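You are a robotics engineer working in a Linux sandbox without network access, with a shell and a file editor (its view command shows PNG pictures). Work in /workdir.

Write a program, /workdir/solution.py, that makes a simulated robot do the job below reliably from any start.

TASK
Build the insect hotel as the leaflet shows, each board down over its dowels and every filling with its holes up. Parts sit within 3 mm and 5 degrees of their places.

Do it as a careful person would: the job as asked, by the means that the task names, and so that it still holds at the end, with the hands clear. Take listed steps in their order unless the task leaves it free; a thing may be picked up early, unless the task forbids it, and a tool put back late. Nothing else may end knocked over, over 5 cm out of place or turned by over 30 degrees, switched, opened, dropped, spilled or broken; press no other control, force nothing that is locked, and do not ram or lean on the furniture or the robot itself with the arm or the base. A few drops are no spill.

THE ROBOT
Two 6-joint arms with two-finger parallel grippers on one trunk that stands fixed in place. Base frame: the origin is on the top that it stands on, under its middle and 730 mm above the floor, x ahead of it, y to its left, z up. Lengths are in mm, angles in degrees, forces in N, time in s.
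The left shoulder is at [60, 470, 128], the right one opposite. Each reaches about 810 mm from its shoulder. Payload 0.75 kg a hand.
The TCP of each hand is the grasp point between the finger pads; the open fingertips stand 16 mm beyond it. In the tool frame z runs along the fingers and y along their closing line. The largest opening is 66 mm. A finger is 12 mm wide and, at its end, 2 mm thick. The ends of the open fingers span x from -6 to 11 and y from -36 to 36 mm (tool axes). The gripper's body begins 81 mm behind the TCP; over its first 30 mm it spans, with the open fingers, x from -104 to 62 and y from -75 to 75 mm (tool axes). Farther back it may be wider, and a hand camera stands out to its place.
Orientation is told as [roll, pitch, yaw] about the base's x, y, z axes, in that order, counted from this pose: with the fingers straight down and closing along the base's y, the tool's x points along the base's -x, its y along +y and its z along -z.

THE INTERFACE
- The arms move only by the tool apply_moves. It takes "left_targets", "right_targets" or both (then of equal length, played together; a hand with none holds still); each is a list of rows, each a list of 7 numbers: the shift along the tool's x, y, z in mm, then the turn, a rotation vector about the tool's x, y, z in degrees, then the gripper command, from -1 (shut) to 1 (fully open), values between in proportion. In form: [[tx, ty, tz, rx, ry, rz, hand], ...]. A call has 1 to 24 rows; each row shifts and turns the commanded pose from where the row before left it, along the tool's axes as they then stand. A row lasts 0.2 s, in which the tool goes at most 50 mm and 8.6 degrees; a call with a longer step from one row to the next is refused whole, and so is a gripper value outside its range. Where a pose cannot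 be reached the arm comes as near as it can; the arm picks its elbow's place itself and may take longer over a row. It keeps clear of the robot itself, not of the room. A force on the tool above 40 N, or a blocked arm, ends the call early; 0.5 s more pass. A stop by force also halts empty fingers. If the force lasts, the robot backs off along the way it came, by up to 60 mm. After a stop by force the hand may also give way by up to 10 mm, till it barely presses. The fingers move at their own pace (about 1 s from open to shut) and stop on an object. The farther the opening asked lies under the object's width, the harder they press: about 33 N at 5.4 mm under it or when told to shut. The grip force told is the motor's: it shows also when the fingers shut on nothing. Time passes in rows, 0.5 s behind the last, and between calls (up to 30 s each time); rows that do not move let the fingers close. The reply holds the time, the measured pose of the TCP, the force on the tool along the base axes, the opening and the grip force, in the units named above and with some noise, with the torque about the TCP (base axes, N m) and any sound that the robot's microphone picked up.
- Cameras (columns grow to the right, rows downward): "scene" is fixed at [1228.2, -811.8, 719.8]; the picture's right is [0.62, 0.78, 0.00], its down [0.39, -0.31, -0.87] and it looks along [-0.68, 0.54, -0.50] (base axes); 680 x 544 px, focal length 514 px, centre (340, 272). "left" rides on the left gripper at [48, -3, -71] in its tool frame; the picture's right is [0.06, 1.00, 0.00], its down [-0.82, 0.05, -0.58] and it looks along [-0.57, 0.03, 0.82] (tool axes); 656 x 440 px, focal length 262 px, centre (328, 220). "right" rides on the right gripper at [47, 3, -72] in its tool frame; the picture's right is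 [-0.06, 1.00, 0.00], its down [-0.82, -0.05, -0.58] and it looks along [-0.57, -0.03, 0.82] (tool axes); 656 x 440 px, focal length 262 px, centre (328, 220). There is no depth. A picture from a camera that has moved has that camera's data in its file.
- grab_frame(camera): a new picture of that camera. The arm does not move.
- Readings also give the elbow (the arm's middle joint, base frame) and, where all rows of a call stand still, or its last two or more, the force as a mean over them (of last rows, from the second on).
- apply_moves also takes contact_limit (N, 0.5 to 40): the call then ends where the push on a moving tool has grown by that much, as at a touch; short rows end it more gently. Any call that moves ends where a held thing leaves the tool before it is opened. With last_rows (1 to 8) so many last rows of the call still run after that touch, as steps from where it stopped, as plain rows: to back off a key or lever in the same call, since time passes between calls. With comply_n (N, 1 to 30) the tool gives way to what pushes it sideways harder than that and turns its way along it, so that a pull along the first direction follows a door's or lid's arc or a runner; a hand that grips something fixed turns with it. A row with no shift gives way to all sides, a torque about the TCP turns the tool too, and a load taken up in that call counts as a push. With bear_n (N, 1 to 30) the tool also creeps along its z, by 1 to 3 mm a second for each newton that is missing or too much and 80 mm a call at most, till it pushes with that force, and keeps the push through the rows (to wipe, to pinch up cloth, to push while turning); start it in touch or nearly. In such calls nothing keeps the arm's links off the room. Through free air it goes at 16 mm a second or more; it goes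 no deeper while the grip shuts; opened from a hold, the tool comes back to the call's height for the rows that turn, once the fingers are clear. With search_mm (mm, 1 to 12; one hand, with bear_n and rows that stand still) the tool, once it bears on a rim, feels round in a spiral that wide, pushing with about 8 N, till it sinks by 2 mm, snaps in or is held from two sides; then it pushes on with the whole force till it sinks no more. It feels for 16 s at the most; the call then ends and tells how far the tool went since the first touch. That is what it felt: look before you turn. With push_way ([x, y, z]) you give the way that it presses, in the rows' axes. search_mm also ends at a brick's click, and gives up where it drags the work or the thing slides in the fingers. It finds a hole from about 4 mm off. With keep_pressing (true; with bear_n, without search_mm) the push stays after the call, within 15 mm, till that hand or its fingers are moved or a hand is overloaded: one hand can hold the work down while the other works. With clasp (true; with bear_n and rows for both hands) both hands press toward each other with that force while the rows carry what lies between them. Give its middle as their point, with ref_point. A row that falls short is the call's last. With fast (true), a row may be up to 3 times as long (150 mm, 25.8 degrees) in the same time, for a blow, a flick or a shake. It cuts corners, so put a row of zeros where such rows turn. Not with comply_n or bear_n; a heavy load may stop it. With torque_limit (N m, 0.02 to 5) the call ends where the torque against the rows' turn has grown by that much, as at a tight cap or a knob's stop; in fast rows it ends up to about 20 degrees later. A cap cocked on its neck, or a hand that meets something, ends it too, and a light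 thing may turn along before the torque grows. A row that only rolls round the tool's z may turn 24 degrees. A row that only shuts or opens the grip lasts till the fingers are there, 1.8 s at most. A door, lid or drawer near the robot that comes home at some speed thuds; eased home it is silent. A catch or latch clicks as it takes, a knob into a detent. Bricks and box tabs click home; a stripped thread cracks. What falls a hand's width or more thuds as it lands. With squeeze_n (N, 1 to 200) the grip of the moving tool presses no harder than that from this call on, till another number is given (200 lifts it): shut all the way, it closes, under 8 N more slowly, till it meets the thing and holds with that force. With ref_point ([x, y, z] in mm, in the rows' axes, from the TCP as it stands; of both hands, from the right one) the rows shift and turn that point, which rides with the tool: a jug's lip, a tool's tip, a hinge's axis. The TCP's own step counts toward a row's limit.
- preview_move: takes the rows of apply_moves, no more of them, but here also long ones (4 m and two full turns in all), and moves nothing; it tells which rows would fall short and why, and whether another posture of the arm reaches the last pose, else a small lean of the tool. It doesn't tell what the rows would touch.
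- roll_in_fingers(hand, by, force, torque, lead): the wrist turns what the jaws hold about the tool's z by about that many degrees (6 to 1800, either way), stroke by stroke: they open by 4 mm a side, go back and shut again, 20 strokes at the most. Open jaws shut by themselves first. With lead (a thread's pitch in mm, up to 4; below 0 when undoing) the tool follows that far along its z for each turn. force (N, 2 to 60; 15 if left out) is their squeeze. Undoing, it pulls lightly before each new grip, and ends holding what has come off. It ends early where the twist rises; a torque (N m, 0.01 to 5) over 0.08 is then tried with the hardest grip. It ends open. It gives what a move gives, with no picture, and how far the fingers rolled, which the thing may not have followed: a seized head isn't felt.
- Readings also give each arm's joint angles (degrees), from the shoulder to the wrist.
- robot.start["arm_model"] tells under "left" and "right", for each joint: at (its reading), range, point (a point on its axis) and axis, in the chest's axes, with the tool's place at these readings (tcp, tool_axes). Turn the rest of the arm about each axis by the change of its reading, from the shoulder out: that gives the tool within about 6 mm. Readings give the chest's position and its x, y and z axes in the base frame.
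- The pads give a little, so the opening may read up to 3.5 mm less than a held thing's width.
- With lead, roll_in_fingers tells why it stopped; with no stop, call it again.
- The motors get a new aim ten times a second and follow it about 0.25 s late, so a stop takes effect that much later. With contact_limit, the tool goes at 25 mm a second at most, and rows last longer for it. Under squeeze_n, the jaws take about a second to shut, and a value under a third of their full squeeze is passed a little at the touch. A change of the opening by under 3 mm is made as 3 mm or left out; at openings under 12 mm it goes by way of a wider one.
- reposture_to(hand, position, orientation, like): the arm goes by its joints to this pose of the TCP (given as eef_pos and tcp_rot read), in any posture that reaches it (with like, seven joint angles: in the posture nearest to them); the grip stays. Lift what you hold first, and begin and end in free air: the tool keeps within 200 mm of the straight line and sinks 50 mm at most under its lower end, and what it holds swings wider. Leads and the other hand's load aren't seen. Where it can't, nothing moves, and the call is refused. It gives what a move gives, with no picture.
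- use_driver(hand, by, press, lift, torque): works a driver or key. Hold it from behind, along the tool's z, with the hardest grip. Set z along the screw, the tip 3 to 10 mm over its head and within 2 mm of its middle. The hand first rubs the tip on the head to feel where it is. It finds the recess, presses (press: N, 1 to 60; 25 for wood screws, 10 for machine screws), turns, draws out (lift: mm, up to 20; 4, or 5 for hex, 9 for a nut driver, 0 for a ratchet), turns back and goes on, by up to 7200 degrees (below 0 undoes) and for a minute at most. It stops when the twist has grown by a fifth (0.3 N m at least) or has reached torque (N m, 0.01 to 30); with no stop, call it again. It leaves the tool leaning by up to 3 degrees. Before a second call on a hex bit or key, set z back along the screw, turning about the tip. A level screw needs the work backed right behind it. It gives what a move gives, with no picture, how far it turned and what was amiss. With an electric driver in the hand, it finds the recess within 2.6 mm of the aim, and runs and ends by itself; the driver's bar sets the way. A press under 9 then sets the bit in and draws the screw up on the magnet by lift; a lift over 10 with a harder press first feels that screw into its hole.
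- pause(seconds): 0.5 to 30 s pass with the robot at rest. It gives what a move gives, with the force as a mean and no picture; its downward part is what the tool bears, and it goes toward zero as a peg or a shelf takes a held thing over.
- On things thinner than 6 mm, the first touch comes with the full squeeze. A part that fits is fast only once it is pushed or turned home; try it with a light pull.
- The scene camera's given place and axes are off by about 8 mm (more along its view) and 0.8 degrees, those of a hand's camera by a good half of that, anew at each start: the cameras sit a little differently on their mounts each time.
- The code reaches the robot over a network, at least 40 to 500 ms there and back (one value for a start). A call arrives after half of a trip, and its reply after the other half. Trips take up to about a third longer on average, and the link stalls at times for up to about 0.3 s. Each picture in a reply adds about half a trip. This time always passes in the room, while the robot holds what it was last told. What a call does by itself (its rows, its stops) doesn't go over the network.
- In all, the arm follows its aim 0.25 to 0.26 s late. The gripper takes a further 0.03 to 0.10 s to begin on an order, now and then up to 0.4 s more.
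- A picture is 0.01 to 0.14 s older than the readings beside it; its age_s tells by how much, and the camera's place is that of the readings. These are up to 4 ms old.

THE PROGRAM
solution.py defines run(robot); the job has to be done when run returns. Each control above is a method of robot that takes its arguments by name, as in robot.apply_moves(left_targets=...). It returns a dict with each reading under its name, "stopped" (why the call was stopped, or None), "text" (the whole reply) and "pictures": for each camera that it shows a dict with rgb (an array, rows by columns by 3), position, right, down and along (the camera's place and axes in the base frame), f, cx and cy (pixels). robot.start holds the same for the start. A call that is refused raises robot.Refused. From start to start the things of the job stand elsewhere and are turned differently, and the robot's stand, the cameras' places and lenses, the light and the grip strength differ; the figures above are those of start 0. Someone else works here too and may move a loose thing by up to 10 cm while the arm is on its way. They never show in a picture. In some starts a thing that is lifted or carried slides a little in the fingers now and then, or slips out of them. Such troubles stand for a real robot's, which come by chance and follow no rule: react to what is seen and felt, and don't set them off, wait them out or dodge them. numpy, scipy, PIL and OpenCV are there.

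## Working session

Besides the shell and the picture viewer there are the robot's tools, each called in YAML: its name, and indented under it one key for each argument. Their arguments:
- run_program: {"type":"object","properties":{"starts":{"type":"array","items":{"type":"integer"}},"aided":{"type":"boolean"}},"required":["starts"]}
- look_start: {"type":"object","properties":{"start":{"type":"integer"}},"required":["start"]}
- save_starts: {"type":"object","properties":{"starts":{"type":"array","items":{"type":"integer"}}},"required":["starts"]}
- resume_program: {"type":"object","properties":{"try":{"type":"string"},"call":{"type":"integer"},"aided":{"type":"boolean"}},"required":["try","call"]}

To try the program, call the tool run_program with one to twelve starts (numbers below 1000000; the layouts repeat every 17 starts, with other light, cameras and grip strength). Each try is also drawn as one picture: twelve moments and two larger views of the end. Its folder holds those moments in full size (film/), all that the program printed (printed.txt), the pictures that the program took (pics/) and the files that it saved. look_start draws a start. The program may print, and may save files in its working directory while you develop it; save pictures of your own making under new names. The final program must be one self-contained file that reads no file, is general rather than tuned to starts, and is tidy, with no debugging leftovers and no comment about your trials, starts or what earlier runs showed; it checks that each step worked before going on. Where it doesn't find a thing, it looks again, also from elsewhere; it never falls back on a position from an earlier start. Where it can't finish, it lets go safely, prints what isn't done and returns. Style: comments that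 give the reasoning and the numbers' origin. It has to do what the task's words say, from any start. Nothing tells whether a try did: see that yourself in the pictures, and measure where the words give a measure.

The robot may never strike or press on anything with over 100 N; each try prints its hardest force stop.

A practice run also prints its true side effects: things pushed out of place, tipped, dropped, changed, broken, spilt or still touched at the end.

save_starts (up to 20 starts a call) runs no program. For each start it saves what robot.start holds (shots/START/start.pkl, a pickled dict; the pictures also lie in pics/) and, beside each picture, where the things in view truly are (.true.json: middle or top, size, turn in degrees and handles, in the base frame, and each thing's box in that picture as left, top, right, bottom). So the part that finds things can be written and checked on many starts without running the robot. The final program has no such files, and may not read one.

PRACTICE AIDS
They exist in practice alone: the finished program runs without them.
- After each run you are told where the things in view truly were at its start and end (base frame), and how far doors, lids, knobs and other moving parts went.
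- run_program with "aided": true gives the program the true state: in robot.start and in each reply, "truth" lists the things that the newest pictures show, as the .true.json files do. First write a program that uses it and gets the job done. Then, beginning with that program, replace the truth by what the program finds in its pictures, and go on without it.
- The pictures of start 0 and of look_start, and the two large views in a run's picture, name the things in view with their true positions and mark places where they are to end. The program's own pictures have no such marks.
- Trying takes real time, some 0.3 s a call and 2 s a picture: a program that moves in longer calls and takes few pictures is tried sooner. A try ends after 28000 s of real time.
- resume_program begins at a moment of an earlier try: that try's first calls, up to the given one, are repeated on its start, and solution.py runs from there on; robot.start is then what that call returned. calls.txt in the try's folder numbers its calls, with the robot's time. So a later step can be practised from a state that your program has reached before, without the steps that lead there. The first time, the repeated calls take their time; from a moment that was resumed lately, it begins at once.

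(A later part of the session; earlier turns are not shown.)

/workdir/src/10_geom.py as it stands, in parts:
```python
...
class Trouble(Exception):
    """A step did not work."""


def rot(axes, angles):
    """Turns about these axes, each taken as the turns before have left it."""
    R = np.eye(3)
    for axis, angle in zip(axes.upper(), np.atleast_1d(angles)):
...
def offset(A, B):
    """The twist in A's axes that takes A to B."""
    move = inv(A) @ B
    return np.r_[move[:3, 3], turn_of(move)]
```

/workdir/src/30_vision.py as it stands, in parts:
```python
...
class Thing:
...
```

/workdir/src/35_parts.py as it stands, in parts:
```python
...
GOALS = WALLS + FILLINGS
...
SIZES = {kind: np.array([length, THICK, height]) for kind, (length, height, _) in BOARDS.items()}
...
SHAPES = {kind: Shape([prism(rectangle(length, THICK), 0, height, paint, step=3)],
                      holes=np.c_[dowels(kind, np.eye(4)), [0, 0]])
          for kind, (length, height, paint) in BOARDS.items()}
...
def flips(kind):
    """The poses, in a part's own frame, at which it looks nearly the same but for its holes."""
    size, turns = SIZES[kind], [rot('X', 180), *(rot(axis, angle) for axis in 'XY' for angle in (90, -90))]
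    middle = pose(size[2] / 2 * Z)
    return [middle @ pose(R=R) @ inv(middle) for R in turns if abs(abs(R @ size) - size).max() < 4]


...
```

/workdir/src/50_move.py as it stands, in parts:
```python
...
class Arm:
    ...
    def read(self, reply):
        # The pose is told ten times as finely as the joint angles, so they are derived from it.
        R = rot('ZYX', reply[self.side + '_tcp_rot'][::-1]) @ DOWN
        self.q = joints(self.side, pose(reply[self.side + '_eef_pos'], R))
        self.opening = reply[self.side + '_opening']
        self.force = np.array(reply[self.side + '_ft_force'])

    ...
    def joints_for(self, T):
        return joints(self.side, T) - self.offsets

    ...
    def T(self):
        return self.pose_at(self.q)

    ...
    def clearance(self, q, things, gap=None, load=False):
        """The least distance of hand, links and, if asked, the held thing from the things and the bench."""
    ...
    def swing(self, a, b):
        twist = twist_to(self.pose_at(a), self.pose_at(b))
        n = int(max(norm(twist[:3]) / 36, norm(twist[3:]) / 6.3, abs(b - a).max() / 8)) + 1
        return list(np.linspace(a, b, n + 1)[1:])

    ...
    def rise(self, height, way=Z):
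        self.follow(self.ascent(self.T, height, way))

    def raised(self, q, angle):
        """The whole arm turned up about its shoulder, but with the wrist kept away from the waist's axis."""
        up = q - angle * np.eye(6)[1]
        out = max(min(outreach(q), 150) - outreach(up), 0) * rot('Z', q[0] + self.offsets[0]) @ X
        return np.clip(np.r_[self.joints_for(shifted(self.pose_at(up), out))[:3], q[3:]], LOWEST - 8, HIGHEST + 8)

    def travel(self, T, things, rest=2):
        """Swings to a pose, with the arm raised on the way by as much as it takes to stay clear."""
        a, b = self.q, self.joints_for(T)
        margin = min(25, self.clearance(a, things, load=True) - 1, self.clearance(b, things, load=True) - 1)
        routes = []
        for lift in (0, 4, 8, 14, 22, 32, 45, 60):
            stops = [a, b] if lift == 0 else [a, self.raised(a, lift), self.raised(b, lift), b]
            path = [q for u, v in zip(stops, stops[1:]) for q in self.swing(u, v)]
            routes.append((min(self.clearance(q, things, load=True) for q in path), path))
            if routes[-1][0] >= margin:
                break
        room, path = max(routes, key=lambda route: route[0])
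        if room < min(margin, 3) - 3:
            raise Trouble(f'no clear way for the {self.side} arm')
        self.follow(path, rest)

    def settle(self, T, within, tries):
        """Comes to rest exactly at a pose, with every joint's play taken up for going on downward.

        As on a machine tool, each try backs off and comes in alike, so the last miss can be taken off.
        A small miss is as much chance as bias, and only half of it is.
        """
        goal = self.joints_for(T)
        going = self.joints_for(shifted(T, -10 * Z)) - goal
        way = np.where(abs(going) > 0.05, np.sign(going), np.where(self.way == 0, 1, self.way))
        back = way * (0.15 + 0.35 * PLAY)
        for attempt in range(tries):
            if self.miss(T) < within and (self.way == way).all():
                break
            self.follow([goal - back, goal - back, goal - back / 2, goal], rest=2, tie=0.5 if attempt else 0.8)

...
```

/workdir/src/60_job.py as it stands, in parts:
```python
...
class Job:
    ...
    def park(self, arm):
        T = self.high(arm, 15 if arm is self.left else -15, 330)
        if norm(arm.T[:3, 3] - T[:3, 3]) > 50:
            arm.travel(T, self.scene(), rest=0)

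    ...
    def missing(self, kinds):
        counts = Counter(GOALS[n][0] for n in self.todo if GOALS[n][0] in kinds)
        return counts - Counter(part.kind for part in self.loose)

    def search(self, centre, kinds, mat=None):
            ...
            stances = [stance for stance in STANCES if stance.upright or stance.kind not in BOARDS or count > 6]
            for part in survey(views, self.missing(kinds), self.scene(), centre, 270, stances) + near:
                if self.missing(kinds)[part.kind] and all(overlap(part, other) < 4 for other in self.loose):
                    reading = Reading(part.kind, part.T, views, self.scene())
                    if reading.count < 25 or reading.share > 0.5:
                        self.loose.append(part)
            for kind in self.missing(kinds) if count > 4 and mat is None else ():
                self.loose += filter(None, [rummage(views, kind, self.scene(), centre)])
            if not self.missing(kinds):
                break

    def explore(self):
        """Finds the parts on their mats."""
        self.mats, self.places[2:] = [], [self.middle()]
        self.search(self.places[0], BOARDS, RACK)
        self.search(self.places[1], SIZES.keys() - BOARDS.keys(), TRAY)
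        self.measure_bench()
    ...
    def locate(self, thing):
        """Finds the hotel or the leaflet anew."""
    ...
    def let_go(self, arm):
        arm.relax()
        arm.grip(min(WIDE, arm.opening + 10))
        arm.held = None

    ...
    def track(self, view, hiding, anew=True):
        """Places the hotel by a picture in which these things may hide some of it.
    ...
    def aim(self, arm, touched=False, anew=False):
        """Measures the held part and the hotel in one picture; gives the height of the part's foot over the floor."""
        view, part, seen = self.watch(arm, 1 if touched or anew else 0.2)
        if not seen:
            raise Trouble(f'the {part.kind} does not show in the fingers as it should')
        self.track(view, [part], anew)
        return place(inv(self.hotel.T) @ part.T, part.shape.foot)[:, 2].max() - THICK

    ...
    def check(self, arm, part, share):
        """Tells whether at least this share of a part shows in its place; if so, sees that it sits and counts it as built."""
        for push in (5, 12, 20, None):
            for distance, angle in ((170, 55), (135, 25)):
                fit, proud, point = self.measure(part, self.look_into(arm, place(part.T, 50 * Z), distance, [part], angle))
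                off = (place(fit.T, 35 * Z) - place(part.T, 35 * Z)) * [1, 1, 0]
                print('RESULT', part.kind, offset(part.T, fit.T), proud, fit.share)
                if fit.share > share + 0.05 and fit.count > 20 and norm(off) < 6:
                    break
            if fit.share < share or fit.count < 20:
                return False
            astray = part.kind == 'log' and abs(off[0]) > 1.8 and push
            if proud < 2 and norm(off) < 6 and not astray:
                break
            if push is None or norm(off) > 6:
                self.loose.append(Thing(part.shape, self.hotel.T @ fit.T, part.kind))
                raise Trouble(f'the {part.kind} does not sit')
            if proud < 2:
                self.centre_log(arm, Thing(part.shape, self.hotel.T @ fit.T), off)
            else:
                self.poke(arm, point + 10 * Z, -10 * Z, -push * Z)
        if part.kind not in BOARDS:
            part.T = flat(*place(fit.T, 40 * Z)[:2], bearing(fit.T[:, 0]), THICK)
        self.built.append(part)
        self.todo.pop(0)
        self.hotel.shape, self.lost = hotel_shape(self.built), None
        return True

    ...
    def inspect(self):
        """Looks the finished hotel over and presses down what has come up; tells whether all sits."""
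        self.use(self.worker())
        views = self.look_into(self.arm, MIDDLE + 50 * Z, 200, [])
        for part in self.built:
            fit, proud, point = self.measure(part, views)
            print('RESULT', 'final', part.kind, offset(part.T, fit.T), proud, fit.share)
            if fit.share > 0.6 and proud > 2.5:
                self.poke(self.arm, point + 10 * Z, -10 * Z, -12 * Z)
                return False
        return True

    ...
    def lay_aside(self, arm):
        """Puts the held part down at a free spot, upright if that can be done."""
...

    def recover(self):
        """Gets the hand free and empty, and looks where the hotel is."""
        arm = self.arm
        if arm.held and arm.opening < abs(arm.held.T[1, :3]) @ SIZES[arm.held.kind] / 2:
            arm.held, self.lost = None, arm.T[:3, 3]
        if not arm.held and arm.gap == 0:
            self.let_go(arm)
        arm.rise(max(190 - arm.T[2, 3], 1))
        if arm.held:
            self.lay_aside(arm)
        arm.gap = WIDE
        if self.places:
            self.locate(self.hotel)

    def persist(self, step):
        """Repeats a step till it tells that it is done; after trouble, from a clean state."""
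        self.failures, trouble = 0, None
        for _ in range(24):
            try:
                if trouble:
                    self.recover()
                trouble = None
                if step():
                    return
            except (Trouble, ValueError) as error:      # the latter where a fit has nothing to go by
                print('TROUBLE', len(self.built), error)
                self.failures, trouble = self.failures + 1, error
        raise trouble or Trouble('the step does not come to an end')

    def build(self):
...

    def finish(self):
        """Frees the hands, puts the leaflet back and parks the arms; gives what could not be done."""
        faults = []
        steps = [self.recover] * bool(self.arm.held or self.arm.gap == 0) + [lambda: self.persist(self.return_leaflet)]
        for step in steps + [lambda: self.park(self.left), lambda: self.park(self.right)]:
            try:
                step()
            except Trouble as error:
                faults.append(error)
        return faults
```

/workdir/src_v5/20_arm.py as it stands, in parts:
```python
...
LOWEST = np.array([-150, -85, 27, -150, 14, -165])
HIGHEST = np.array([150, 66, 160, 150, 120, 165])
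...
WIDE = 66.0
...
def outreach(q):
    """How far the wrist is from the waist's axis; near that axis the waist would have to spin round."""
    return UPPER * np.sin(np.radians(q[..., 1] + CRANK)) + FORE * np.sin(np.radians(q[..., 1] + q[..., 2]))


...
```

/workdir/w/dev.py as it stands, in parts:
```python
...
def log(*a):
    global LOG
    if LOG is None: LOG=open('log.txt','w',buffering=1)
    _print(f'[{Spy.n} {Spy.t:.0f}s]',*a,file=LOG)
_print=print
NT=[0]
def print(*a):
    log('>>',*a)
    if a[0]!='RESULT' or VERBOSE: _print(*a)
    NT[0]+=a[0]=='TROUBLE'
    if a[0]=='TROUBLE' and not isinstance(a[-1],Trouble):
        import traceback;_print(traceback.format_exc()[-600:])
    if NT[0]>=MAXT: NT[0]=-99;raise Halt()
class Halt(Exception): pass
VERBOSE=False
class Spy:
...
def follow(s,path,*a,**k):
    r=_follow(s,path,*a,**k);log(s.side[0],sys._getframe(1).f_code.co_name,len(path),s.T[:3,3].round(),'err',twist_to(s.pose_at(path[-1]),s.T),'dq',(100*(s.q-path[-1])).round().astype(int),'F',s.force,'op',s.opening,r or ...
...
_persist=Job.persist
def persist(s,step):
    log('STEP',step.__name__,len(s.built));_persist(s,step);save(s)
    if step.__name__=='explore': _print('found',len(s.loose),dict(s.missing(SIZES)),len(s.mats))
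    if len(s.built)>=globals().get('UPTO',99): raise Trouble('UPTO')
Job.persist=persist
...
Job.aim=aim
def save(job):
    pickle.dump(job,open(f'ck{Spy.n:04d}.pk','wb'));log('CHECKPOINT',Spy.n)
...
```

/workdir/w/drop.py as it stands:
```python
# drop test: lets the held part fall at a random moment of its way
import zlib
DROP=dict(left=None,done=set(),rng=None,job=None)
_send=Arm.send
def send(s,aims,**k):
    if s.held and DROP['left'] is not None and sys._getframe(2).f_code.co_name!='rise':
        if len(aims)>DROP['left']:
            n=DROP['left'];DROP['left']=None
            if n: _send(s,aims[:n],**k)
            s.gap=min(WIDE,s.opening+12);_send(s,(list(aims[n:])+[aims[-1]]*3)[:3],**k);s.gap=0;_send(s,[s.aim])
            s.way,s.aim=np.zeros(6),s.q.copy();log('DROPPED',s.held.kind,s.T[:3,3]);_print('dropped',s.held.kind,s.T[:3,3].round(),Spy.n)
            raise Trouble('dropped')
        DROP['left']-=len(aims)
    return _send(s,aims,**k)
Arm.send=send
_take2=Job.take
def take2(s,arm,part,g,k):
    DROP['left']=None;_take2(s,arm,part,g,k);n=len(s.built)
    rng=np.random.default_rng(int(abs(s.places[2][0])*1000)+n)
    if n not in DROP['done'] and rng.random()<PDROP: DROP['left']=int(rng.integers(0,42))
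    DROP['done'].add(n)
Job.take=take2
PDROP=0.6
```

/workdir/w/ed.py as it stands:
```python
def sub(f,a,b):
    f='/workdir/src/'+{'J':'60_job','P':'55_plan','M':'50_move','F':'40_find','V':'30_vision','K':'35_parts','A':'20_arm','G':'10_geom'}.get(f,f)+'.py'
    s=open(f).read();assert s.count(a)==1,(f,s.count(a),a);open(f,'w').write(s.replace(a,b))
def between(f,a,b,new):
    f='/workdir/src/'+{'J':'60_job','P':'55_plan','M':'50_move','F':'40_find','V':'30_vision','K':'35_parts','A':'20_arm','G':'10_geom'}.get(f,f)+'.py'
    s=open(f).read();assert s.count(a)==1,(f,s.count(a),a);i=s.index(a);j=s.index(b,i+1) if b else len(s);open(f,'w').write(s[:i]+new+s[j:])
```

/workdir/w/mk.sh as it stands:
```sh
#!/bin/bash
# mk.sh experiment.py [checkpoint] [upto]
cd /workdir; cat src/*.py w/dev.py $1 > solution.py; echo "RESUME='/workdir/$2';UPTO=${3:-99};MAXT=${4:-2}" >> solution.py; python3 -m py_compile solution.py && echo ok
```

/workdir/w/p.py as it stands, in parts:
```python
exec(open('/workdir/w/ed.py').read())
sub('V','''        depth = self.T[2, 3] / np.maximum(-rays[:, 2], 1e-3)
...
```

```bash
cd /workdir; cat > /tmp/e.py <<'EOF'
exec(open('/workdir/w/ed.py').read())
between('M',"    def travel(self","    def settle(",'''    def travel(self, T, things, rest=2):
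        """Swings to a pose, with the arm raised on the way by as much as it takes to stay clear; else by a detour."""
        a, b, random = self.q, self.joints_for(T), np.random.default_rng(0)
        margin = min(25, self.clearance(a, things, load=True) - 1, self.clearance(b, things, load=True) - 1)
        ways = [[]] + [[self.raised(a, lift), self.raised(b, lift)] for lift in (4, 8, 14, 22, 32, 45, 60)]
        detours = np.clip(a + random.random((60, 6)) * (b - a) + random.normal((0, -10, -10, 0, 0, 0), 15, (60, 6)), LOWEST, HIGHEST)
        room, best = -np.inf, None
        for n, stops in enumerate(ways + [[q] for q in detours if outreach(q) > 130]):
            if room >= (margin if n < len(ways) else min(margin, 8)):
                break
            path = [q for u, v in itertools.pairwise([a, *stops, b]) for q in self.swing(u, v)]
            least = min(self.clearance(q, things, load=True) for q in path)
            if least > room:
                room, best = least, path
        if room < min(margin, 3) - 3:
            raise Trouble(f'no clear way for the {self.side} arm')
        self.follow(best, rest)

''')
sub('J',"""        self.track(view, [part], anew)
""","""        if anew:
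            options = [np.eye(4), *flips(part.kind)]
            holes = np.array([hole_worth(Thing(SHAPES[part.kind], part.T @ flip), [view], []) for flip in options])
            if holes[0] <= 0 and holes.max() > holes[0] + 4:
                arm.held.T = arm.held.T @ options[holes.argmax()]
                raise Trouble(f'the {part.kind} has its holes elsewhere')
        self.track(view, [part], anew)
""")
sub('J',"""            if not self.missing(kinds):
                break

""","""            if not self.missing(kinds):
                break
        for part in self.loose:
            # Reeds look alike at both ends. A bundle that has toppled off the mat lies with its top outward.
            if part.kind == 'reeds' and part.T[2, 2] < 0.5 and part.T[:3, 2] @ (part.T[:3, 3] - self.places[1]) < 0:
                part.T = part.T @ flips('reeds')[0]

""")
sub('J',"""                print('RESULT', part.kind, offset(part.T, fit.T), proud, fit.share)
""","")
sub('J',"""            print('RESULT', 'final', part.kind, offset(part.T, fit.T), proud, fit.share)
""","")
sub('J',"""        for push in (5, 12, 20, None):
""","""        # The log's dark bark hardly shows against the shade in the gable.
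        share *= 0.65 if part.kind == 'log' else 1
        for push in (5, 12, 20, None):
""")
sub('J',"""            except (Trouble, ValueError) as error:      # the latter where a fit has nothing to go by
                print('TROUBLE', len(self.built), error)
""","""            except SETBACKS as error:
                print(f'Setback with {len(self.built)} parts built in: {error}')
""")
sub('G','''    """A step did not work."""
''','''    """A step did not work."""


# The latter two arise where a fit or a plan has nothing to go by.
SETBACKS = (Trouble, ValueError, IndexError)
''')
between('J',"    def finish(self):",None,'''    def finish(self):
        """Frees the hands, puts the leaflet back and parks the arms; gives what could not be done."""
        faults = []
        for step in (self.free_hand, self.return_leaflet, self.withdraw):
            try:
                self.persist(step)
            except SETBACKS as error:
                faults.append(f'{step.__name__.replace("_", " ")}: {error}')
        return faults

    def withdraw(self):
        self.park(self.left)
        self.park(self.right)
        return True


def run(robot):
    job, faults = Job(robot), []
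    try:
        job.build()
    except SETBACKS as error:
        faults.append(f'{error}; not built in: {", ".join(GOALS[n][0] for n in job.todo) or "none"}')
    faults += job.finish()
    print('Not done: ' + '; '.join(faults) if faults else 'The insect hotel is built.')
''')
between('J',"    def recover(self):","    def persist(",'''    def free_hand(self):
        """Gets the hand empty and well above everything."""
        arm = self.arm
        if arm.held and arm.opening < abs(arm.held.T[1, :3]) @ SIZES[arm.held.kind] / 2:
            arm.held, self.lost = None, arm.T[:3, 3]
        if not arm.held and arm.gap == 0:
            self.let_go(arm)
        if arm.T[2, 3] < 190:
            arm.rise(190 - arm.T[2, 3])
        if arm.held:
            self.lay_aside(arm)
        arm.gap = WIDE
        return True

    def recover(self):
        self.free_hand()
        if self.places:
            self.locate(self.hotel)

''')
s=open('/workdir/w/dev.py').read()
a=s.index('def print(*a):');b=s.index('class Halt')
s=s[:a]+'''def print(*a):
    log('>>',*a);_print(*a,f'[{Spy.n}]')
    if str(a[0]).startswith('Setback'):
        NT[0]+=1;e=sys.exc_info()[1]
        if not isinstance(e,Trouble):
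            import traceback;_print(traceback.format_exc()[-700:])
    if NT[0]>=MAXT: NT[0]=-999;raise Halt()
'''+s[b:]
s=s.replace("def save(job):",'''_measure=Job.measure
def measure(s,part,views):
    r=_measure(s,part,views);log('RESULT',sys._getframe(1).f_code.co_name,part.kind,offset(part.T,r[0].T),round(r[1],1),round(r[0].share,2));return r
Job.measure=measure
_hw=hole_worth
def hole_worth(*a):
    r=_hw(*a)
    if sys._getframe(1).f_code.co_name=='aim': log('holes',a[0].kind,r)
    return r
def save(job):''')
s=s.replace("if len(s.built)>=globals().get('UPTO',99): raise Trouble('UPTO')","if len(s.built)>=globals().get('UPTO',99): raise Halt()")
open('/workdir/w/dev.py','w').write(s)
EOF
python3 /tmp/e.py; sed -i '/if len(job.built)<18 and UPTO<99/d; s/except Trouble as e: _print(.FAILED.,e)/except SETBACKS as e: _print("FAILED",e)/' w/e5.py;  cat w/drop.py w/e5.py > w/e6.py;  grep -h "STEP advance" runs/030_start23/log.txt | tail -1; w/mk.sh w/e5.py runs/030_start23/ck0413.pk 8 5
```

```text
[399 713s] STEP advance 7
ok
```

resume_program:
  try: "030_start23"
  call: 413
  aided: true

```text
start 23: the program ran to its end; ended at 969 s after 126 calls; force stops 0; side effects: none; picture: runs/033_start23/film.png
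truly, at the start (base frame, mm): hotel back board middle [537.0, -46.0, 12.0], turned 93.0 degrees; hotel side board middle [612.0, -358.0, 37.0], turned 89.0 degrees; hotel side board middle [444.0, -354.0, 37.0], turned 89.0 degrees; hotel cross board middle [528.0, -356.0, 37.0], turned 89.0 degrees; hotel cross board middle [696.0, -359.0, 37.0], turned 89.0 degrees; hotel divider middle [633.0, -226.0, 37.0], turned 89.0 degrees; hotel divider middle [523.0, -224.0, 37.0], turned 89.0 degrees; hotel ceiling board middle [570.0, -357.0, 37.0], turned 89.0 degrees; long roof board middle [486.0, -355.0, 41.0], turned 89.0 degrees; short roof board middle [654.0, -359.0, 41.0], turned 89.0 degrees; drilled nest block middle [705.0, 124.0, 30.0], turned 108.0 degrees; drilled nest block middle [624.0, 388.0, 34.0], turned 143.0 degrees; clay nest brick middle [495.0, 387.0, 34.0], turned -155.0 degrees; clay nest brick middle [490.0, 262.0, 34.0], turned 126.0 degrees; reed bundle middle [408.0, 360.0, 13.0], turned -94.0 degrees; reed bundle middle [563.0, 105.0, 25.0], turned -142.0 degrees
truly, at the end (base frame, mm): hotel back board middle [462.0, -40.0, 12.0], turned 5.0 degrees; hotel side board middle [401.0, -97.0, 40.0], turned -85.0 degrees; hotel side board middle [533.0, -85.0, 40.0], turned 95.0 degrees; hotel cross board middle [472.0, -150.0, 40.0], turned 5.0 degrees; hotel cross board middle [466.0, -84.0, 40.0], turned 5.0 degrees; hotel divider middle [463.0, -52.0, 40.0], turned 96.0 degrees; hotel divider middle [469.0, -117.0, 40.0], turned 95.0 degrees; hotel ceiling board middle [460.0, -19.0, 40.0], turned 5.0 degrees; long roof board middle [414.0, 23.0, 44.0], turned 51.0 degrees; short roof board middle [654.0, -358.0, 41.0], turned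 88.0 degrees; drilled nest block middle [705.0, 124.0, 30.0], turned 108.0 degrees; drilled nest block middle [624.0, 388.0, 34.0], turned 143.0 degrees; clay nest brick middle [495.0, 387.0, 34.0], turned -155.0 degrees; clay nest brick middle [490.0, 262.0, 34.0], turned 126.0 degrees; reed bundle middle [408.0, 360.0, 13.0], turned -94.0 degrees; reed bundle middle [563.0, 105.0, 25.0], turned -142.0 degrees
Setback with 7 parts built in: the long roof has its holes elsewhere [469]
HALT 8
```

```bash
cd /workdir; grep -E "TAKE|SET|SEARCH|BELIEF|TRUTH|>>|grip|TEXT|holes|RESULT" runs/033_start23/log.txt | cut -c1-220
```

```text
[415 740s] r grip 10.0 10.0
[422 754s] RESULT check long roof [-3.5  5.8 13.1  3.8  3.7 -0.5] 15.6 0.13
[426 760s] RESULT check long roof [1.3 8.3 4.6 3.8 2.  5.8] 5.9 0.15
[438 782s] SEARCHED 426 [394.9  -5.1 156.6] {}
[438 782s] TRUTH [('oof board', [378.0, 26.0, 32.0], 90), ('d nest block', [705.0, 124.0, 30.0], 12), ('undle', [408.0, 360.0, 13.0], 90)]
[438 782s] BELIEF [('reeds', [409.0, 363.0, 12.0], 91), ('reeds', [405.0, 263.0, 12.0], 88), ('block', [711.0, 128.0, 26.0], 13), ('long roof', [382.0, 29.0, 31.0], 90)]
[438 782s] TAKE long roof [354.6  45.2  30.8] [ 0.9 -0.5  0. ] grip 705 [ 0.8 -2.2 32. ] way [ 0.1  0.1 -1. ] skew 0 fam -1
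[451 809s] r grip 0 63.7
[452 812s] SETDOWN [ 537.  -320.    74.1] [-1.  0.  0.] way [ 0.   0.9 -0.3]
[464 833s] r grip 66.0 66.0
[465 836s] TAKE long roof [ 537.  -320.    74.4] [-1.  0.  0.] grip 227 [-35.1   0.   55. ] way [ 1.  -0.  -0.3] skew 0 fam 11
[469 849s] >> Setback with 7 parts built in: the long roof has its holes elsewhere
[473 858s] TAKE long roof [ 476.5 -332.6   72.6] [1.  0.2 0. ] grip 154 [-17.4   0.   54.8] way [-0.3 -0.1 -0.9] skew 0 fam -1
[482 877s] r grip 0 10.9
[483 879s] SETDOWN [ 570. -255.    9.] [0. 0. 1.] way [ 0.5  0.8 -0.3]
[496 901s] r grip 20.9 20.9
[497 904s] TAKE long roof [ 570.  -255.     9.8] [0. 0. 1.] grip 227 [-35.1   0.   55. ] way [ 0.1  0.2 -1. ] skew 0 fam 11
[506 919s] r grip 0 10.9
[509 924s] holes None 0
[509 924s] holes None -3
[534 960s] r grip 20.9 20.9
[539 969s] RESULT check long roof [ 0.6  0.8 -0.1  0.7  0.2  0.2] 0.0 0.98
```

```bash
cd /workdir; w/mk.sh w/e5.py none 99 22
```

```text
ok
```

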